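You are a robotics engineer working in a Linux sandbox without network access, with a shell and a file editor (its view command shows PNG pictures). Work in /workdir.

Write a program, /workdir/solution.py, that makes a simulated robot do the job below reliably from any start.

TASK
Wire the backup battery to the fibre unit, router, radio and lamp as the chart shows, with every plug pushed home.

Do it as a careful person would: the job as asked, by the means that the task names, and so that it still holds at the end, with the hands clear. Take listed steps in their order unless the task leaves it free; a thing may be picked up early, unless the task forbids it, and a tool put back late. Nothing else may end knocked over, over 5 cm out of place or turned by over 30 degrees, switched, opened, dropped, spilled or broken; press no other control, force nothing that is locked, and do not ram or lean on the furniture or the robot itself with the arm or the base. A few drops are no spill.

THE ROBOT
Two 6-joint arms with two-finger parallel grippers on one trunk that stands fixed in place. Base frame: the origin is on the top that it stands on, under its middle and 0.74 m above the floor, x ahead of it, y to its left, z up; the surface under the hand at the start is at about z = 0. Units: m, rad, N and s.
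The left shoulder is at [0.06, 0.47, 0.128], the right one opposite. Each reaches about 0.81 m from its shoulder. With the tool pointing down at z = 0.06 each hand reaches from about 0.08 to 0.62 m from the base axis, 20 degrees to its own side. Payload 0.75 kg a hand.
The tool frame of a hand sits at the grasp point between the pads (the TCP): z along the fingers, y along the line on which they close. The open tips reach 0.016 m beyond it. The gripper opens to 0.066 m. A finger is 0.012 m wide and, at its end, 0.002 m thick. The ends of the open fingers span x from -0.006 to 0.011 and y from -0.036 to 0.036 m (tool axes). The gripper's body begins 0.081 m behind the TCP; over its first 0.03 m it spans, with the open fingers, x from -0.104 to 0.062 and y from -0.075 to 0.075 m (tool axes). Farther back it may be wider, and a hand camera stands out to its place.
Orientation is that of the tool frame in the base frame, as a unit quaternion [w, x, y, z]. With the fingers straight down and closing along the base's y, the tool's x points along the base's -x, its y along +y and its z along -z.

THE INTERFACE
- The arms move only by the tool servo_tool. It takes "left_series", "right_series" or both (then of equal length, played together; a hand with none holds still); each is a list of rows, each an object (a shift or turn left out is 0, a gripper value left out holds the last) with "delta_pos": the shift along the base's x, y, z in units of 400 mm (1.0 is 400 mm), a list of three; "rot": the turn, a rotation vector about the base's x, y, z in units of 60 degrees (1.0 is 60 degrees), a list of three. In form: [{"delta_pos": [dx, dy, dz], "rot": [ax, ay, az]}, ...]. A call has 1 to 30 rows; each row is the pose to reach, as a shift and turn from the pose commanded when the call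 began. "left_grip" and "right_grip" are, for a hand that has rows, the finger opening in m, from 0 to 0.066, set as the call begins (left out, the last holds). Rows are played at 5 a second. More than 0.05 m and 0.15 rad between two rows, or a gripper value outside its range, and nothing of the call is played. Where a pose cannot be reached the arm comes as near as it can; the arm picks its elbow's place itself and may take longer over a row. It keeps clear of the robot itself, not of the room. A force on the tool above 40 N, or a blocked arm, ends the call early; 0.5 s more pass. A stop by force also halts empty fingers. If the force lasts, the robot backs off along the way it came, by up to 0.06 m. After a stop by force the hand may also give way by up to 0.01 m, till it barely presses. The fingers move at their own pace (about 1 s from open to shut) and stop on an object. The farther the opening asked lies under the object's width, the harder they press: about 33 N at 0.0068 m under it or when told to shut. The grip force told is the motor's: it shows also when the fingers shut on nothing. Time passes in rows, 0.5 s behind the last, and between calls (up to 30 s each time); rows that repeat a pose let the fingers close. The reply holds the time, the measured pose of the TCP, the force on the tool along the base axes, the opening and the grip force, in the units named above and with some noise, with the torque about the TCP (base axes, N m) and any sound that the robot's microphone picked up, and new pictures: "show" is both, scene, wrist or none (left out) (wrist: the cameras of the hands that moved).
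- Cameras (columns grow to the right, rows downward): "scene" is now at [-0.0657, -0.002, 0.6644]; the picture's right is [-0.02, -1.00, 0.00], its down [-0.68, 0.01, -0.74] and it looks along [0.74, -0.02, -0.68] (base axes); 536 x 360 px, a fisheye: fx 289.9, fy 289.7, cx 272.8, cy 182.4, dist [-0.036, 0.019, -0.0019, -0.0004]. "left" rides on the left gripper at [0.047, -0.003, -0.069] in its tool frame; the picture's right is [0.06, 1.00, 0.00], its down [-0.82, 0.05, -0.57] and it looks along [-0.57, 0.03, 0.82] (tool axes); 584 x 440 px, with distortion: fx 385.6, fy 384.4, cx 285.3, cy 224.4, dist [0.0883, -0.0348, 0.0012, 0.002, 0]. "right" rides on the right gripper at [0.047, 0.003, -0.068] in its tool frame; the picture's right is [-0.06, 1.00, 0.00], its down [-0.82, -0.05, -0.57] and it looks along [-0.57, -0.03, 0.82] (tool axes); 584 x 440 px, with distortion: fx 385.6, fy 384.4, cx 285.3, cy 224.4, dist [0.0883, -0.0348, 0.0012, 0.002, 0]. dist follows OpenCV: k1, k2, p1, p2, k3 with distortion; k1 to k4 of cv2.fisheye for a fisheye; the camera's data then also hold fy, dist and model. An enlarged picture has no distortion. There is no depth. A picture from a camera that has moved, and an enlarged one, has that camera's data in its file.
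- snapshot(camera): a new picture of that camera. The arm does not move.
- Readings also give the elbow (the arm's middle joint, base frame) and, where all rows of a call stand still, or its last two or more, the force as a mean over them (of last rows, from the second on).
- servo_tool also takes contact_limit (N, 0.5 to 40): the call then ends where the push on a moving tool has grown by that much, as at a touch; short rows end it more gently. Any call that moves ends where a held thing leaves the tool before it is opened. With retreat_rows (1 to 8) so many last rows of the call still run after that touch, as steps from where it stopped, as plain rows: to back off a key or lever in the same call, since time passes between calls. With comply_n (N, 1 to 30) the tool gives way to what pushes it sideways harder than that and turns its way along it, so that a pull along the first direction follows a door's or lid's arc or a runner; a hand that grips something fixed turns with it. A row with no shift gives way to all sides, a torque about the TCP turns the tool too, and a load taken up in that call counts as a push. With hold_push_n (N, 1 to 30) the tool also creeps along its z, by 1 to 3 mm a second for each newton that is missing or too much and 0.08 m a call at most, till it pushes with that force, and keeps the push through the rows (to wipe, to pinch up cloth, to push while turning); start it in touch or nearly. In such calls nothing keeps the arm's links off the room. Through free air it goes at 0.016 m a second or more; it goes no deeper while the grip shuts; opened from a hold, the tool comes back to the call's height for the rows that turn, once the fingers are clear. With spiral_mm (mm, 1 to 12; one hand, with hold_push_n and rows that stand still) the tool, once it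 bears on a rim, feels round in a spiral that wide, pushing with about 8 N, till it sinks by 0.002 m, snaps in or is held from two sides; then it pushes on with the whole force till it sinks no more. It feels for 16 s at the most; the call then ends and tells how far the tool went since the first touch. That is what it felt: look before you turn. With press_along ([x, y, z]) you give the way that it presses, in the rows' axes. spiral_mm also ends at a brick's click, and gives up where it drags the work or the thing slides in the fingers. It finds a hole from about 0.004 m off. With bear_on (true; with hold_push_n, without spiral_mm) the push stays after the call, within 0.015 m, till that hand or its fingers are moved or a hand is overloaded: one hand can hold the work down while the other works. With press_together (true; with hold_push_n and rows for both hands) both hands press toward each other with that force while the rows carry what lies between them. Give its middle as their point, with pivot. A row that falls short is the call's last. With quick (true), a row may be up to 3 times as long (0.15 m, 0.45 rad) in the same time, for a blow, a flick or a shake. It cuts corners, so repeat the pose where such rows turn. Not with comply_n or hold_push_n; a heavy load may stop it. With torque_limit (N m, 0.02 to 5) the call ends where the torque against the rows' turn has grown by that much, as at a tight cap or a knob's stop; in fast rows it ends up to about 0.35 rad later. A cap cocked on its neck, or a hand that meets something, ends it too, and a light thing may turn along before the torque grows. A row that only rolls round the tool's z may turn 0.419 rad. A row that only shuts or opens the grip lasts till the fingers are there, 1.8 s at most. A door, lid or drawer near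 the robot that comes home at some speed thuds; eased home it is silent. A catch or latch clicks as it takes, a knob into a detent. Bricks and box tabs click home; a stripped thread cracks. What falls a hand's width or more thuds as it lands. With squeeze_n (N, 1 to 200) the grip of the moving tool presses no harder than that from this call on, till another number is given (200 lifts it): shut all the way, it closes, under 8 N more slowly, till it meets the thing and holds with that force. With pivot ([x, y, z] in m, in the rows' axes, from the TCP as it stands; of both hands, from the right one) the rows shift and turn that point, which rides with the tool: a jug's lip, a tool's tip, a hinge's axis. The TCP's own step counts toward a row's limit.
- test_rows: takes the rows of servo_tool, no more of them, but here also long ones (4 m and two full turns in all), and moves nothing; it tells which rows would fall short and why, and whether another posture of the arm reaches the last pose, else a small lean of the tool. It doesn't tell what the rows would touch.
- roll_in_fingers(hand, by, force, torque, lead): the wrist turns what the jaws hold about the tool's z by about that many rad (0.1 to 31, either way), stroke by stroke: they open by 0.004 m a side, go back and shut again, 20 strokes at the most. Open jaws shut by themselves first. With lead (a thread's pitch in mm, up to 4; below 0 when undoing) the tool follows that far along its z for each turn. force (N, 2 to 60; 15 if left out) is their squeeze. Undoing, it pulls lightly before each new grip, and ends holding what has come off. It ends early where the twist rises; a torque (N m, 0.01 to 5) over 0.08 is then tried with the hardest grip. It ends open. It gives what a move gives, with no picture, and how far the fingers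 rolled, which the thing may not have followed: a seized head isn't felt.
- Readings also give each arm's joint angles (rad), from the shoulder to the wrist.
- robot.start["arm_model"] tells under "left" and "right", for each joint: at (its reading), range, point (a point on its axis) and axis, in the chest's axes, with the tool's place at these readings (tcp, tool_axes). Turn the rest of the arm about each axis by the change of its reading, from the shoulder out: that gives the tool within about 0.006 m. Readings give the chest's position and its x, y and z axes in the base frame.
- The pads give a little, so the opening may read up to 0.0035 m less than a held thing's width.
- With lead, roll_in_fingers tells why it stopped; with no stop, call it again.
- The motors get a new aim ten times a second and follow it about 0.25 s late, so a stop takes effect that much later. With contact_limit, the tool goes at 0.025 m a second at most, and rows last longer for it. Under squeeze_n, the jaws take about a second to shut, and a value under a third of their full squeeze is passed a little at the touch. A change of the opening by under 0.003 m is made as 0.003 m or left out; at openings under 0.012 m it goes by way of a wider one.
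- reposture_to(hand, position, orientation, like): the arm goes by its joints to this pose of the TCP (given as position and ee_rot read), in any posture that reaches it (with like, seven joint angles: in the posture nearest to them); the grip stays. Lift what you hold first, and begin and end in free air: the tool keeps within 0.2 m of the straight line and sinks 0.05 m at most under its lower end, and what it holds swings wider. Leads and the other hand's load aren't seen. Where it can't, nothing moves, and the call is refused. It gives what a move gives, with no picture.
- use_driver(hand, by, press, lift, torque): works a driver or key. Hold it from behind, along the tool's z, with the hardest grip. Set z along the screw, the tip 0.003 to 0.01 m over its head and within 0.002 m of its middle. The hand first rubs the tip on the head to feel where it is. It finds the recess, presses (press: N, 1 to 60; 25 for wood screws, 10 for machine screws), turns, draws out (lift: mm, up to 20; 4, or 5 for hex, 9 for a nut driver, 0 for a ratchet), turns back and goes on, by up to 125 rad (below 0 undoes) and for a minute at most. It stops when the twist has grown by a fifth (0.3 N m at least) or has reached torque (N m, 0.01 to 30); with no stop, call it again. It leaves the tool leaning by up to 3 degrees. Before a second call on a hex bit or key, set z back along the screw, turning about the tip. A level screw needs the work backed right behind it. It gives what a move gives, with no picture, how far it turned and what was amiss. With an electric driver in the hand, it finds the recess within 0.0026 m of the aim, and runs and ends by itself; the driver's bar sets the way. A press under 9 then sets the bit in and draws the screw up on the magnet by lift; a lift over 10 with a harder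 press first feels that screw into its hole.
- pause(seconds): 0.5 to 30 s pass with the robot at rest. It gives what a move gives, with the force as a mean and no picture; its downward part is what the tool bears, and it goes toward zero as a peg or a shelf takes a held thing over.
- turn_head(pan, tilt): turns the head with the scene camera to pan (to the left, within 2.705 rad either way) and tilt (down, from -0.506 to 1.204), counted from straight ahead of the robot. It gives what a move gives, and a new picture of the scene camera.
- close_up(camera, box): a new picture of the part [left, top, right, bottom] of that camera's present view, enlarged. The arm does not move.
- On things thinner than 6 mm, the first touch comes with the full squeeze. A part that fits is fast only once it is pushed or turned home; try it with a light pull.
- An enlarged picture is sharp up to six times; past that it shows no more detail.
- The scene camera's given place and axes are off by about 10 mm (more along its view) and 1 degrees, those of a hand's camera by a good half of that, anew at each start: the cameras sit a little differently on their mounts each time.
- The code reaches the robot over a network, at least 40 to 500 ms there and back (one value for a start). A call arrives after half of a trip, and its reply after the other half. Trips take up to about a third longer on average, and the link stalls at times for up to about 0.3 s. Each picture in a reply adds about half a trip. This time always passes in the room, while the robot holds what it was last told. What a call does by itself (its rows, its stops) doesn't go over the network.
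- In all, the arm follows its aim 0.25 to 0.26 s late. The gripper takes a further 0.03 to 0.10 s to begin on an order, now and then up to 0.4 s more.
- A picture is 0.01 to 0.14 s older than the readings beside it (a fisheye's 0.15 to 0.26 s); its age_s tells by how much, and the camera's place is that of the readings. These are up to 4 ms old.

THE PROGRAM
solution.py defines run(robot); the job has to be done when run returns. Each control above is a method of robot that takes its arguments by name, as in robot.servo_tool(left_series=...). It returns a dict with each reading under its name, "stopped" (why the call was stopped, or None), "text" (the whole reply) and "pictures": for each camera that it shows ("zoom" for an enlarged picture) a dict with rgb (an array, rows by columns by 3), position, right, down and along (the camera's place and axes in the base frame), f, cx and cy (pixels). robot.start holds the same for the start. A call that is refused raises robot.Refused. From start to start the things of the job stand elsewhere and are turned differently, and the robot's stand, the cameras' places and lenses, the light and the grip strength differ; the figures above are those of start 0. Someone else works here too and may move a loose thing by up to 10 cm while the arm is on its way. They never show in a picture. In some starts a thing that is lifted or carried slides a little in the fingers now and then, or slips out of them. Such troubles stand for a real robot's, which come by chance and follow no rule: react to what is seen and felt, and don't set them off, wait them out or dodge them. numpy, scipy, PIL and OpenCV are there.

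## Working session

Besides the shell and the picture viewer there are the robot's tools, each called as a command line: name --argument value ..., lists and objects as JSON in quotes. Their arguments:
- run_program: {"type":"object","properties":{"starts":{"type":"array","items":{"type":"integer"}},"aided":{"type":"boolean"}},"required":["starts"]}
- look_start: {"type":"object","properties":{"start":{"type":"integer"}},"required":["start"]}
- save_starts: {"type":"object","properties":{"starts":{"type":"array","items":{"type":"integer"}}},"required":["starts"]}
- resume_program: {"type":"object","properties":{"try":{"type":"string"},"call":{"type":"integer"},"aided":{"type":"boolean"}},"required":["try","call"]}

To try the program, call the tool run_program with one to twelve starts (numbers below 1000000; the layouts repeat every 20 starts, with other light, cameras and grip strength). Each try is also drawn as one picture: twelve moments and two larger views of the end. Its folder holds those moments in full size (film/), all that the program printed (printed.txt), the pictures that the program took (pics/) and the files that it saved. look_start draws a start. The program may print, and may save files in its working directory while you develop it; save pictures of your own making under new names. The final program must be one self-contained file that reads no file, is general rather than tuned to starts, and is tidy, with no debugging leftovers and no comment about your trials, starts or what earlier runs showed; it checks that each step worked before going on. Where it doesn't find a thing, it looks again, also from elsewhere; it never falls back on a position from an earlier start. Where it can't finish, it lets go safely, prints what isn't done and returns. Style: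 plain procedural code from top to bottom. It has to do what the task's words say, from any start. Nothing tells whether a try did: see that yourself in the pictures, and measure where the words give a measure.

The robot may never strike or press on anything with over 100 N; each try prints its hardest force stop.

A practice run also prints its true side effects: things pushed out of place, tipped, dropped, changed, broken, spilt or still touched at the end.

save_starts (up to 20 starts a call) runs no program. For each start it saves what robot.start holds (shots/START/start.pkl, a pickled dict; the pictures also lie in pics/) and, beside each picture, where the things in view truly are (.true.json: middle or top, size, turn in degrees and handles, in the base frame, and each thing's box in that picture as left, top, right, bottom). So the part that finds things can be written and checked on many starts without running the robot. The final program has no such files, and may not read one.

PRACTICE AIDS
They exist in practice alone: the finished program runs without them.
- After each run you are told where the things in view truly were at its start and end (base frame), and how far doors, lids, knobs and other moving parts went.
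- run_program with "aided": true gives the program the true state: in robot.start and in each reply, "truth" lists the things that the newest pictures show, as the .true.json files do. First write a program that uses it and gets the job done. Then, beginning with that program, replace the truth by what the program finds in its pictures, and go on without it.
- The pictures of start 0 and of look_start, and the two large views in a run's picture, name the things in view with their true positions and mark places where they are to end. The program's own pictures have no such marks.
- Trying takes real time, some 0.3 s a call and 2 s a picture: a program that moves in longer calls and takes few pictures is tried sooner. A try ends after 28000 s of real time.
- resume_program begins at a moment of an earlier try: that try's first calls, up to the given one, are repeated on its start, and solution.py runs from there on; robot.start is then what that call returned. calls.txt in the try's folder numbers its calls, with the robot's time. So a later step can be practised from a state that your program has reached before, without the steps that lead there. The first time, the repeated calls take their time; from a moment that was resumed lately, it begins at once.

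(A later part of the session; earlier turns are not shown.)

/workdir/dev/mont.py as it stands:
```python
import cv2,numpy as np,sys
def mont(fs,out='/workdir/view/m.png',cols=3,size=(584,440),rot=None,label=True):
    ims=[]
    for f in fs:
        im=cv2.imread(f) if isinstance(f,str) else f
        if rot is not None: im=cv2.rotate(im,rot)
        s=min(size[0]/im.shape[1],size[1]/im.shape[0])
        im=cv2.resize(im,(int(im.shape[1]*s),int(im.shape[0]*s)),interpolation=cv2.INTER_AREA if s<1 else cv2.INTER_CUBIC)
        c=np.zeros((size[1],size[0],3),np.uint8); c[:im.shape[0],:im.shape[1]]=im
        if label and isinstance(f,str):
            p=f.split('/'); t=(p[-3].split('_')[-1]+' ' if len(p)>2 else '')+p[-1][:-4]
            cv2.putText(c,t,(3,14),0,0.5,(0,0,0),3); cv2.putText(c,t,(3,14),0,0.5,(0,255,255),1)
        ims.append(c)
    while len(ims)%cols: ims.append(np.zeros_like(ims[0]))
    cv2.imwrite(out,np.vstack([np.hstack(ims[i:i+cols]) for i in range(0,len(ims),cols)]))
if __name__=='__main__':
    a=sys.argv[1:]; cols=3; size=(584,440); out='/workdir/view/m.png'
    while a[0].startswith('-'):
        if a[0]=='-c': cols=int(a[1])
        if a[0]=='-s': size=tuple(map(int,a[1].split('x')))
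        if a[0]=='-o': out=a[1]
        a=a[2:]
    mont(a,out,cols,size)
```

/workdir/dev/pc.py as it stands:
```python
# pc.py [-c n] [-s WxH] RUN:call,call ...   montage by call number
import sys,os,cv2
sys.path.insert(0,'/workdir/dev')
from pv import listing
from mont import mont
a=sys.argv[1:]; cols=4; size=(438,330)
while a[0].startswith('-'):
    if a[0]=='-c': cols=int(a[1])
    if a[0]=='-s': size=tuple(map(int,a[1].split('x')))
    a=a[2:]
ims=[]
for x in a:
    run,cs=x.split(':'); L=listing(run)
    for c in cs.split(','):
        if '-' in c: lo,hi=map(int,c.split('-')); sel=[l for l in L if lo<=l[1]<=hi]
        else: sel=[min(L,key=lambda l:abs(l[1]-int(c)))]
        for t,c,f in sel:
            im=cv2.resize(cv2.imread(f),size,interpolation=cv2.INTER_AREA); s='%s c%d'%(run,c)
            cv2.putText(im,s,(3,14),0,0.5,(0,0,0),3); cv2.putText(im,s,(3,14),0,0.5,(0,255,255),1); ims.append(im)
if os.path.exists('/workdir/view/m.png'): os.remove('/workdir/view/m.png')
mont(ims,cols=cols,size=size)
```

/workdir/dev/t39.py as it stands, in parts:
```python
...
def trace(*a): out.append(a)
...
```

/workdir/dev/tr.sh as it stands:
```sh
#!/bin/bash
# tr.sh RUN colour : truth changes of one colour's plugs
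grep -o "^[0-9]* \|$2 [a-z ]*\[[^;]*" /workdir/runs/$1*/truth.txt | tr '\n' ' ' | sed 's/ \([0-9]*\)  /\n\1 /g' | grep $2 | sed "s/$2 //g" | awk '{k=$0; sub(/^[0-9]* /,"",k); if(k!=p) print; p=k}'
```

```bash
cd /workdir && cp -r src src_044 && cat > dev/sm.sh <<'E'
#!/bin/bash
# sm.sh RUN from to [extra pattern]: short summary of a run's trace
for d in /workdir/runs/$1*; do awk -v a=${2:-0} -v b=${3:-99999} '$1>=a && $1<=b' $d/trace.txt | grep -a "SETBACK\| shift \| pick \|behind end\|press stopped\|tip over$4" | sed -E "s/np.float64\(([^)]*)\)/\1/g; s/\{'hand': '(.)[a-z]*', 'facing': ([0-9]+), 'pitch': (-?[0-9]+), 'roll': (-?[0-9]+)[^}]*\}/\1 f\2 p\3 r\4/; s/stopped in row.*\):/:/; s/(0\.[0-9]{3})[0-9]/\1/g; s/^([0-9]+) [0-9]+/\1/" | cut -c1-125; done
E
dev/sm.sh 044_start62 0 520 "\|held" | awk '!/held/ || !h++ {print} !/held/ {h=0}'
```

```text
46 shift [0.460 0.097 0.003] 76.96 to [0.412 0.424 0.006] -170 l f0 p0 r0
49 pick orange round l f0 p0 r0 [0.473 0.099 0.009] 77.54 0.000 [0 0] [0 0]
74 pick orange flat l f180 p10 r0 [0.496 0.055 0.010] -71.02 -0.005 [0 45] [0 5]
82 held 0.952 [-2.892 -0.041 12.85] [-25.83 -0.355 11.23] [3.256 -4.008 0.898] 0.016
90 SETBACK the orange plug sits badly in the fingers
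99 shift [0.427 -0.045 0.011] -132.5 to [0.412 0.024 0.005] -145 r f0 p20 r-10
105 pick orange flat r f0 p0 r0 [0.443 -0.055 0.006] -136.6 -0.009 [46 0] [25 0]
155 shift [0.403 0.012 0.003] -174.2 to [0.412 0.069 0.005] -120 r f0 p20 r-20
163 SETBACK the orange plug is no longer where it was
202 shift [0.403 0.012 0.003] -173.9 to [0.412 0.069 0.005] -95 l f0 p0 r0
206 pick orange flat l f0 p-10 r10 [0.420 0.017 0.018] -174 -0.009 [11 0] [11 0]
213 SETBACK there is no room to tip the orange plug over
223 shift [0.401 0.011 0.003] -176.3 to [0.412 0.069 0.005] -145 l f0 p0 r0
228 pick orange flat l f0 p0 r20 [0.426 0.012 0.006] -172.6 0.004 [0 0] [0 0]
235 tip over [0.412 0.069 0.005] 120 0 1
249 pick orange flat l f180 p10 r-24 [0.387 0.062 0.004] 159.5 -0.005 [29 11] [7 3]
249 SETBACK the orange plug cannot be taken this way
254 shift [0.387 0.062 0.004] 159.5 to [0.412 0.069 0.005] -120 l f0 p0 r0
258 pick orange flat l f0 p0 r10 [0.407 0.045 -0.013] 162.8 -0.005 [0 0] [0 0]
263 SETBACK the left arm stopped: : the force on the tool passed its limit at 54 N (the readings are from after the stop); th
272 shift [0.380 0.053 0.003] 160.1 to [0.427 0.084 0.005] -95 l f0 p0 r0
276 pick orange flat l f0 p-10 r10 [0.403 0.050 -0.007] 159.5 0.000 [0 0] [0 0]
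283 SETBACK there is no room to tip the orange plug over
293 shift [0.370 0.051 0.003] 151.7 to [0.397 0.054 0.005] -145 l f0 p0 r0
297 pick orange flat l f0 p-10 r10 [0.388 0.055 0.024] 152.2 0.008 [0 0] [0 0]
304 tip over [0.397 0.054 0.005] 120 0 1
324 shift [0.414 0.026 0.005] 148.4 to [0.427 0.084 0.005] -120 l f0 p0 r0
330 pick orange flat l f0 p10 r10 [0.407 0.022 -0.010] 155.6 0.000 [0 0] [0 0]
330 SETBACK the orange plug cannot be taken this way
339 shift [0.413 0.382 0.006] 87.88 to [0.427 0.284 0.006] -145 l f0 p0 r0
342 pick orange round l f0 p0 r0 [0.423 0.393 0.007] 89.35 -0.009 [0 0] [0 0]
364 pick orange round l f180 p18 r0 [0.425 0.273 0.017] -115.4 -0.005 [0 0] [0 0]
372 held 0.927 [1.392 0.147 11.37] [-20.8 0.380 18.46] [-0.089 17.71 -0.569] 0.011
412 shift [0.551 0.19 0.003] 88.64 to [0.412 0.344 0.005] -170 l f0 p0 r0
416 pick white small l f0 p0 r0 [0.569 0.190 0.007] 88.3 -0.009 [0 0] [0 0]
442 shift [0.524 -0.036 0.009] -94.43 to [0.427 -0.081 0.005] 145 r f0 p0 r0
446 pick white flat r f0 p20 r0 [0.538 -0.046 -0.002] -98.46 0.008 [0 0] [0 0]
467 pick white flat r f180 p10 r0 [0.439 -0.088 0.006] 146.6 -0.005 [0 0] [0 0]
475 held 0.934 [-2.42 0.197 13.01] [-25.17 0.186 16.36] [-3.36 8.376 0.273] 0.016
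504 press stopped 14 : the force on the tool passed its limit 
505 held 0.957 [-2.415 0.190 13.02] [-25.14 0.194 16.54] [-2.789 8.791 0.203] 0.016
```

```bash
cd /workdir && dev/sm.sh 044_start68 150 420 "\|look\|recog" | head -50
```

```text
150 look left 0.527 [[0.431 0.508 1.585]]
151 recognise orange round 1.509 0.994 lead 0.977 [0.432 0.507 0.009] bearing 116.7 tilt [-0.731 0.523] 2
156 recognise orange round 1.231 0.994 lead 1.231 [0.432 0.505 0.006] bearing 116.7 tilt [-0.993 -1.663] 3
156 pick orange round l f180 p22 r0 [0.432 0.505 0.006] 116.7 -0.005 [0 0] [0 0]
158 recognise orange round 1.229 0.994 lead 1.229 [0.431 0.505 0.006] bearing 116.8 tilt [-1.047 -1.576] 3
206 look left 0.327 [[0.429 0.217 1.574]]
207 recognise white small 1.558 0.886 lead 0.458 [0.430 0.217 0.009] bearing 110.5 tilt [-0.583 -0.753] 2
209 shift [0.430 0.217 0.009] 110.5 to [0.412 0.447 0.005] -170 l f0 p0 r0
212 recognise white small 1.558 0.885 lead 1.558 [0.433 0.217 0.008] bearing 111 tilt [0.051 -0.562] 1
212 pick white small l f0 p0 r0 [0.433 0.217 0.008] 111 0.008 [0 0] [0 0]
214 recognise white small 1.537 0.897 lead 1.537 [0.432 0.218 0.007] bearing 111 tilt [-0.865 -0.552] 1
232 look left 0.127 [[0.475 0.112 1.57]]
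233 recognise white small 0.757 0.533 lead 0.174 [0.475 0.115 0.008] bearing 77.26 tilt [-15.07 -2.414] 12
235 look left -0.022 []
237 look left 0.277 []
241 look right -0.172 []
245 look left 0.427 [[0.421 0.446 1.585]]
246 recognise white small 1.635 0.991 lead 0.384 [0.424 0.446 0.008] bearing -171.1 tilt [-1.248 1.996] 2
248 look left 0.053 [[0.477 0.112 1.559]]
249 recognise white small 0.829 0.581 lead 0.081 [0.477 0.119 -0.010] bearing -102.7 tilt [0.804 16.4] 12
251 look left 0.202 [[0.474 0.111 1.585]]
252 recognise white flat 1.311 0.843 lead 0.417 [0.476 0.110 -0.030] bearing -103.6 tilt [8.487 -3.133] 12
256 look right -0.322 []
260 look left 0.577 [[0.420 0.448 1.564]]
261 recognise white small 1.631 0.988 lead 0.414 [0.423 0.450 0.009] bearing -171 tilt [-0.663 -1.063] 2
266 look right -0.097 []
271 look left 0.352 [[0.422 0.445 1.567]]
272 recognise white small 1.622 0.992 lead 0.383 [0.425 0.444 0.007] bearing -171.2 tilt [-0.597 2.562] 2
277 look right -0.472 []
279 look right -0.247 []
284 look left 0.502 [[0.420 0.447 1.584]]
285 recognise white small 1.643 0.995 lead 0.386 [0.424 0.447 0.008] bearing -170.9 tilt [-1.667 -1.148] 2
290 look right -0.397 []
292 look right -0.547 []
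292 SETBACK no loose white plug is in sight
299 look left 0.447 [[0.421 0.446 1.589]]
300 recognise white small 1.641 0.993 lead 0.386 [0.424 0.446 0.008] bearing -171.1 tilt [-0.531 1.523] 2
303 recognise white small 1.233 0.987 lead 1.233 [0.424 0.447 0.004] bearing -170.6 tilt [-0.358 1.12] 6
303 pick white small l f180 p26 r8 [0.424 0.447 0.004] -170.6 -0.005 [0 0] [0 0]
305 recognise white small 1.25 0.987 lead 1.25 [0.423 0.448 0.004] bearing -170.5 tilt [0.055 1.085] 6
354 look right -0.272 [[0.354 -0.312 1.595]]
355 recognise yellow round 1.552 0.997 lead 1.552 [0.356 -0.309 0.011] bearing -88.7 tilt [2.073 0.065] 1
357 shift [0.356 -0.309 0.011] -88.7 to [0.412 -0.472 0.006] 170 r f0 p0 r0
360 recognise yellow round 1.489 0.941 lead 1.489 [0.352 -0.3 0.007] bearing -88.66 tilt [-0.217 1.852] 1
360 pick yellow round r f0 p-10 r-10 [0.352 -0.3 0.007] -88.66 -0.009 [0 0] [0 0]
362 recognise yellow round 1.551 0.990 lead 1.551 [0.352 -0.299 0.007] bearing -88.34 tilt [-0.016 1.301] 1
378 look right -0.072 [[0.406 -0.147 1.595]]
379 recognise yellow round 1.466 0.998 lead 1.466 [0.408 -0.147 0.012] bearing 128.8 tilt [-2.642 -4.547] 1
382 recognise yellow round 1.238 0.991 lead 1.238 [0.402 -0.142 0.004] bearing 128.6 tilt [-0.605 1.649] 3
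382 pick yellow round r f180 p18 r0 [0.402 -0.142 0.004] 128.6 -0.005 [0 31] [0 0]
```

```bash
cd /workdir && python3 dev/pc.py -c 5 -s 320x240 044_start68:232,233,249,252 044_start62:73,74,76,82,105,155,162,163,206,228,249,258,700,1300,1301,1302; dev/sm.sh 044_start62 1280 1330 "\|recog\|look"; dev/tr.sh 044_start62 orange | awk '$1>=60 && $1<=270' | sed -E 's/round.*//; s/flat//' | tr '\n' ';' | cut -c1-2500
```

```text
1280 recognise orange flat 1.297 0.987 lead 0.397 [0.504 -0.134 0.011] bearing 37.38 tilt [0.014 47.17] 9
1282 shift [0.504 -0.134 0.011] 37.38 to [0.427 0.024 0.005] -120 r f180 p-10 r10
1286 recognise orange flat 1.028 0.931 lead 1.028 [0.500 -0.113 -0.051] bearing -141.6 tilt [4.184 82.91] 6
1287 recognise orange flat 0.818 0.767 lead 0.818 [0.496 -0.131 0.010] bearing -141.9 tilt [-1.051 4.619] 6
1287 SETBACK the orange plug is no longer where it was
1293 look right -0.134 [[0.502 -0.132 1.299]]
1294 recognise orange flat 1.299 0.891 lead 0.460 [0.504 -0.134 0.008] bearing 36.9 tilt [-7.51 -3.894] 9
1296 shift [0.504 -0.134 0.008] 36.9 to [0.397 0.009 0.005] -95 r f180 p-10 r10
1300 recognise orange flat 1.013 0.925 lead 1.013 [0.502 -0.110 -0.053] bearing -141.7 tilt [3.603 83.83] 6
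1301 recognise orange flat 0.833 0.778 lead 0.833 [0.495 -0.131 0.011] bearing -141.2 tilt [6.587 -1.912] 6
1301 SETBACK the orange plug is no longer where it was
1307 look right -0.134 [[0.503 -0.131 1.298]]
1308 recognise orange flat 1.298 0.893 lead 0.38 [0.504 -0.134 0.009] bearing 37.2 tilt [-3.071 -3.781] 9
1310 shift [0.504 -0.134 0.009] 37.2 to [0.442 0.009 0.005] -145 r f180 p-10 r10
1314 recognise orange flat 1.281 0.835 lead 1.281 [0.496 -0.131 0.011] bearing 38.12 tilt [-2.961 -1.479] 6
1315 recognise orange flat 1.296 0.985 lead 1.296 [0.496 -0.131 0.010] bearing 38.18 tilt [-3.455 47.98] 6
1315 SETBACK the orange plug is no longer where it was
1321 look right -0.134 [[0.504 -0.131 1.296]]
1322 recognise orange flat 1.297 0.894 lead 0.380 [0.504 -0.134 0.009] bearing 37.13 tilt [-3.77 -4.267] 9
1324 shift [0.504 -0.134 0.009] 37.13 to [0.427 0.054 0.005] -120 r f180 p-20 r10
1328 recognise orange flat 1.286 0.979 lead 1.286 [0.496 -0.131 0.011] bearing 38.2 tilt [-3.405 48.15] 6
1329 recognise orange flat 1.296 0.985 lead 1.296 [0.496 -0.131 0.011] bearing 38.1 tilt [-3.133 48.05] 6
1329 SETBACK the orange plug is no longer where it was
60  [0.499, 0.051, 0.005] y-164 t90 h11 ;61  [0.499, 0.051, 0.005] y-164 t90 h11 ;62  [0.499, 0.051, 0.005] y-163 t90 h11 ;63  [0.499, 0.051, 0.005] y-163 t90 h11 ;79  [0.499, 0.05, 0.007] y-163 t97 h16 ;80  [0.497, 0.048, 0.007] y-166 t98 h17 ;81  [0.497, 0.049, 0.039] y-165 t97 h17 ;82  [0.497, 0.049, 0.039] y-165 t97 h16 ;83  [0.378, 0.0, 0.036] y92 t89 h13 ;84  [0.378, 0.001, 0.035] y92 t89 h13 ;85  [0.378, 0.001, 0.035] y92 t89 h12 ;86  [0.365, 0.008, 0.044] y91 t89 h12 ;88  [0.356, 0.005, 0.044] y90 t90 h11 ;91  [0.421, -0.004, 0.032] y91 t85 h17 ;92  [0.442, -0.044, 0.006] y136 t86 h13 ;111  [0.444, -0.045, 0.006] y136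 t88 h13 ;112  [0.442, -0.045, 0.038] y136 t88 h12 ;113  [0.506, 0.093, 0.051] y130 t54 h39 ;114  [0.406, 0.024, 0.021] y127 t68 h31 ;115  [0.405, 0.024, 0.012] y127 t68 h30 ;116  [0.409, 0.024, 0.012] y107 t73 h30 ;117  [0.424, 0.014, 0.01] y96 t90 h19 ;210  [0.423, 0.014, 0.01] y96 t90 h19 ;212  [0.423, 0.018, 0.009] y93 t90 h18 ;213  [0.423, 0.013, 0.045] y94 t90 h19 ;214  [0.422, 0.014, 0.009] y95 t90 h18 ;215  [0.422, 0.014, 0.009] y95 t90 h19 ;234  [0.423, 0.01, 0.01] y101 t88 h21 ;235  [0.422, 0.011, 0.044] y101 t88 h22 ;236  [0.419, 0.064, 0.124] y-41 t92 h20 ;237  [0.389, 0.053, 0.127] y73 t91 h15 ;238  [0.404, 0.064, 0.027] y83 t92 h20 ;239  [0.403, 0.063, 0.01] y84 t92 h20 ;240  [0.402, 0.054, 0.013] y61 t93 h22 ;241  [0.401, 0.055, 0.012] y46 t95 h23 ;
```

View /workdir/view/m.png

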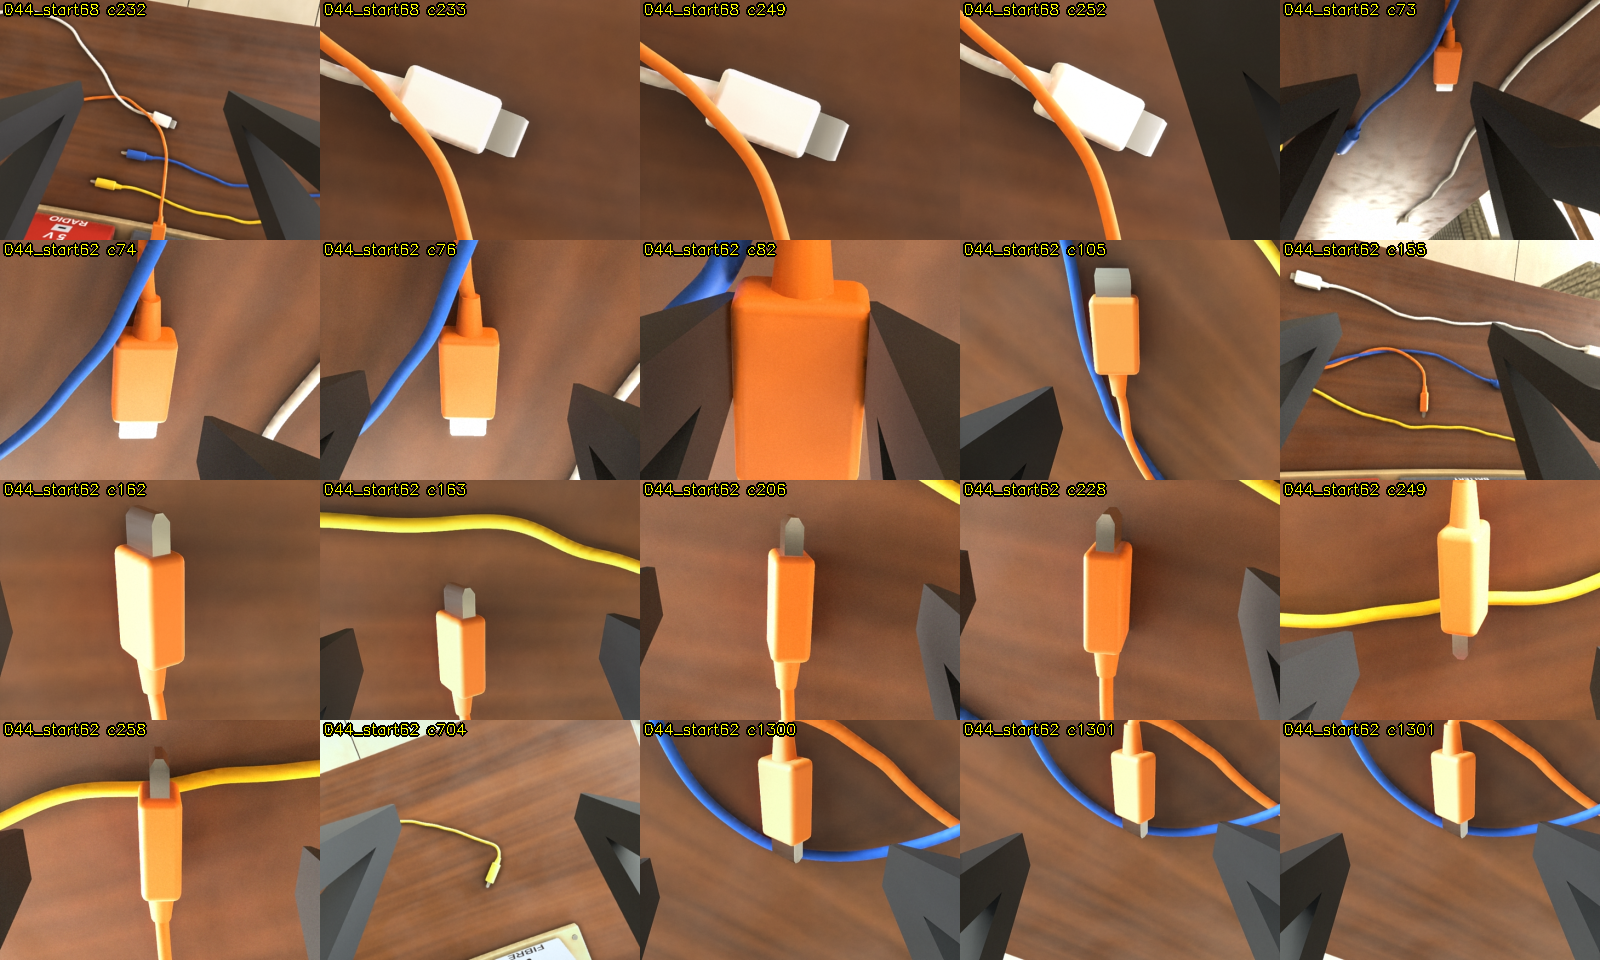

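```bash
cd /workdir && wc -l src/*.py && cat src/p5_table.py
```

```text
   26 src/p0_head.py
  199 src/p1_arm.py
   74 src/p2_cam.py
  174 src/p3_fit.py
   63 src/p4_room.py
  169 src/p5_table.py
  131 src/p6_board.py
  292 src/p7_pick.py
  215 src/p8_push.py
  199 src/p9_main.py
 1542 total
# ---------------------------------------------------------------- finding the leads on the table

COLOURS = tuple(MIX)
BOARD_EDGE = 0.014
TABLE_EDGES = (0.29, 0.58)
# The ways a plug may lie: level, on its edge, rolled or pitched.
TILTS = (0 * X, np.pi / 2 * X, 0.55 * X, -0.55 * X, 0.35 * Y, -0.35 * Y)
# Where to look for a plug, counted from where it should be: outwards in long steps, and later in between.
SEARCH_STEPS = [0.075 * step for step in sorted(range(-14, 15), key=lambda step: abs(step) + 3.5 * (step % 2))]


def colour_of(rgb):
    """The number of the lead colour that each pixel is nearest to."""
    red, green, blue = np.moveaxis(np.asarray(rgb, float), -1, 0)
    return np.select([blue > 1.35 * red, blue > 0.68 * red, green - blue > 0.7 * (red - blue)],
                     [COLOURS.index(name) for name in ('blue', 'white', 'yellow')], COLOURS.index('orange'))


def table_map(job, hand, view, middle, half, level=0.0):
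    """The table round a point as seen from above, 1 mm a cell: the cells, which are seen, and the lead colour in each."""
    xs, ys = (middle[k] + np.arange(-half[k], half[k], 0.001) for k in (0, 1))
    cells = np.stack(np.meshgrid(xs, ys, [level + 0.005], indexing='ij'), -1)[:, :, 0]
    pixels = project(view, cells)
    free = np.ones(view.rgb.shape[:2], np.uint8)
    for corners in fingers(opening(job, hand)):
        longer = np.r_[corners, corners[4:] + (corners[4:] - corners[:4]) * 0.3]
        cv2.fillConvexPoly(free, np.clip(hull_of(view, placed(longer, *view.tool))[1], -9000, 9000).astype(np.int32), 0)
    for socket in [socket for socket in job.sockets.values() if socket.filled]:
        corners = placed(box((-0.045, 0.0), *[(-0.013, 0.013)] * 2), socket.place, socket.axes)
        cv2.fillConvexPoly(free, np.clip(hull_of(view, corners)[1], -9000, 9000).astype(np.int32), 0)
    free = cv2.erode(free, np.ones((7, 7)), borderValue=0)
    ahead, across, _ = np.moveaxis((cells - job.board.place) @ job.board.axes, -1, 0)
    seen = (sample(free, pixels) > 0) & (ahead > BOARD_EDGE) & (ahead < TABLE_EDGES[0]) & (np.abs(across) < TABLE_EDGES[1])
    rgb = sample(view.rgb, pixels)
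    if seen.any():
        rgb[~seen] = np.median(rgb[seen], axis=0)
    wood = cv2.medianBlur(rgb, 51).astype(float) + 1
    colours = colour_of(rgb)
    stands_out = np.where(colours == COLOURS.index('blue'), rgb[..., 2] > 1.3 * wood[..., 2],
                          (rgb / wood)[..., :2].mean(-1) > 1.27)
    return SimpleNamespace(cells=cells, seen=seen, colours=np.where(seen & stands_out, colours, -1))


def plug_guesses(table, colour):
    """Where the map holds something of this colour with the outline of a plug, the likeliest first."""
    own = (table.colours == COLOURS.index(colour)).astype(np.float32)
    own_or_hidden = np.maximum(own, 0.5 * ((table.colours >= 0) | ~table.seen)).astype(np.float32)
    x, y = np.mgrid[-30:31, -30:31]
    scores, angles = [], np.arange(0, 360, 10)
    for angle in angles:
        along, across = x * heading(angle)[0] + y * heading(angle)[1], abs(y * heading(angle)[0] - x * heading(angle)[1])
        body, collar = (abs(along) < 13) & (across < 5.5), (abs(along + 22) < 6) & (across < 2.5)
        flanks, ahead = (abs(along) < 18) & (abs(across - 12.5) < 2), (abs(along - 22) < 5) & (across < 7)
        scores.append(cv2.filter2D(own_or_hidden, -1, body / body.sum(), borderType=cv2.BORDER_CONSTANT)
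                      + cv2.filter2D(own, -1, 0.3 * (body / body.sum() + collar / collar.sum() - ahead / ahead.sum())
                                     - flanks / flanks.sum(), borderType=cv2.BORDER_CONSTANT))
    best, guesses = np.max(scores, 0), []
    while best.max() > 1.1 and len(guesses) < 6:
        row, column = np.unravel_index(best.argmax(), best.shape)
        guesses.append(SimpleNamespace(place=table.cells[row, column], score=best.max(),
                                       axes=turn(Z * np.radians(angles[np.argmax(scores, 0)[row, column]]))))
        cv2.circle(best, (int(column), int(row)), 30, 0, -1)
    return guesses


def fit_plug(view, colour, kind, place, axes, spread, covers, reaches=(12, 8, 5, 3, 2)):
    fit = SimpleNamespace(place=place, axes=axes)
    for mix, contrast, stage in ((MIX[colour], 20, reaches), (ANY_MIX, 12, (3, 2, 2))):
        fit = fit_shape(view, [(plug_body(kind), mix)], fit.place, fit.axes, spread, contrast,
                        [*covers, placed(plug_collar(0.0005), fit.place, fit.axes)], stage)
    return SimpleNamespace(colour=colour, kind=kind, **vars(fit))


def own_colour(view, plug, points):
    """How many of these points, given in the plug's frame, show its colour."""
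    pixels = project(view, placed(points, plug.place, plug.axes))
    return np.mean(colour_of(sample(view.smooth, pixels[None])) == COLOURS.index(plug.colour))


def has_colour(view, plug):
    """Whether enough of the body shows the plug's colour; another lead may lie over it."""
    return own_colour(view, plug, box(np.linspace(-0.012, 0.012, 9), np.linspace(-0.005, 0.005, 7), (-0.002, 0.002))) > 0.35


def is_backwards(view, plug):
    """Whether the lead's colour goes on where the metal tip should be, rather than behind the body."""
    ahead = box(np.linspace(0.017, 0.028, 12), [0.0], [0.0])
    return own_colour(view, plug, ahead) > own_colour(view, plug, -ahead) + 0.2


def match_plug(view, colour, kind, place, axes, reach, covers):
    """Fit a whole plug near a pose; its score counts body, collar and tip, and favours one that lies level."""
    parts = [(plug_body(kind), MIX[colour]), (plug_collar(), MIX[colour]), (plug_tip(kind), METAL_MIX)]
    span = np.linalg.norm(place - view.place)
    spread = [0.05 * span] * 3 + [0.03 if kind == 'round' else 0.1, 0.06, 0.1]
    _, place = slide_shape(view, parts, place, axes, reach, 40, np.linspace(-1, 1, 9) * (0.01 + 0.07 * span), covers)
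    fit = fit_shape(view, parts, place, axes, spread, 20, covers, (12, 8, 5))
    plug = fit_plug(view, colour, kind, fit.place, fit.axes, spread, covers, (3, 2))
    covers = [*covers, placed(plug_body(kind), plug.place, plug.axes)]
    collar, metal = (slide_shape(view, [part], plug.place, plug.axes, 0.0005, 25, covers=covers)[0] for part in parts[1:])
    plug.score = plug.share + 0.4 * metal + 0.3 * collar - 0.35 * min(abs(plug.axes[2, 1]), 0.4) - 0.2 * abs(plug.axes[2, 0])
    return plug


def recognise_plug(job, hand, guess, colour, kinds, reach=0.006):
    """Enlarge a guess; gives the plug there, with how far its kind leads over the others, or None."""
    view = close_up(job, hand, guess.place + box(*[(-0.024 - reach, 0.024 + reach)] * 2, [0.0]))
    if view is None:
        return None
    covers = [placed(corners, *view.tool) for corners in fingers(opening(job, hand))]
    for bearing in bearing_of(guess.axes) + np.array([0, 180]):
        fits = []
        for vector in TILTS:
            fits += [match_plug(view, colour, kind, guess.place, turn(Z * np.radians(bearing)) @ turn(vector), reach, covers)
                     for kind in kinds if kind != 'round' or not vector[0]]
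            plug = max(fits, key=lambda fit: fit.score)
            if plug.score > 1.42:
                break
        if not is_backwards(view, plug):
            break
    plug.lead = plug.score - max([fit.score for fit in fits if fit.kind != plug.kind], default=0.0)
    trace('recognise', colour, plug.kind, plug.score, plug.share, 'lead', plug.lead, plug.place, 'bearing', bearing_of(plug.axes), 'tilt', np.degrees(np.arcsin(plug.axes[2, :2])), len(fits))
    clear = plug.share > 0.9 or (plug.share > 0.5 and plug.score > 0.85)
    if not clear or abs(plug.place[2] - guess.place[2]) > 0.035 or not has_colour(view, plug):
        return None
    # From afar its size tells only roughly how far off it is, but it cannot lie under the table's top.
    ray = plug.place - view.place
    if np.linalg.norm(ray) > 0.2:
        plug.place = plug.place + ray * max(0.0, 0.003 - plug.place[2]) / ray[2]
    return plug


def look_down(job, across):
    """Look at the table from above, at this distance to the left; gives the hand that looks and the table's map."""
    hand = 'left' if across > (-0.03 if job.busy == 'left' else 0.03) else 'right'
    ahead, stand = job.board.place[0] + 0.16, SIDE[hand] * max(0.11, abs(across))
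    for height in (0.32, 0.30, 0.28):
        pose = aim_camera(job, hand, np.array([ahead, stand, height]), (ahead - 0.005, across, 0), 50 * stand)
        if reachable(hand, *pose):
            break
    travel(job, hand, *pose, grip=0.066)
    return hand, table_map(job, hand, snapshot(job, hand), (ahead + 0.005, across), (0.16, 0.18))


def find_plug(job, socket):
    """Look over the table for a socket's loose plug, from where it is thought to lie outwards."""
    glimpsed, job.glimpsed = job.glimpsed, None
    if glimpsed:
        return glimpsed
    mate = job.sockets[socket.mate]
    looks = [socket.lies + step for step in SEARCH_STEPS if abs(socket.lies + step - job.board.place[1]) < TABLE_EDGES[1]]
    for count, across in enumerate(looks):
        hand, table = look_down(job, across)
        guesses = plug_guesses(table, socket.colour)
        trace('look', hand, across, [np.r_[guess.place[:2], guess.score] for guess in guesses])
        for guess in sorted(guesses, key=lambda guess: (guess.score < 1.4, abs(guess.place[1] - socket.lies)))[:3]:
            plug = recognise_plug(job, hand, guess, socket.colour, sorted({socket.kind, mate.kind}))
            if plug and plug.lead > 0.15:
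                if plug.kind == socket.kind:
                    return plug
            elif guess.score > 1.3 and np.abs(guess.place[1] - np.array(looks[:count + 1])).min() > 0.05:
                looks.insert(count + 1, guess.place[1])
            elif plug and (mate.filled or abs(plug.place[1] - socket.lies) < abs(plug.place[1] - mate.lies)):
                # Its tip does not tell which end this is, but the other end is elsewhere.
                plug.kind = socket.kind
                return plug
    raise Lost('no loose %s plug is in sight' % socket.colour)
```

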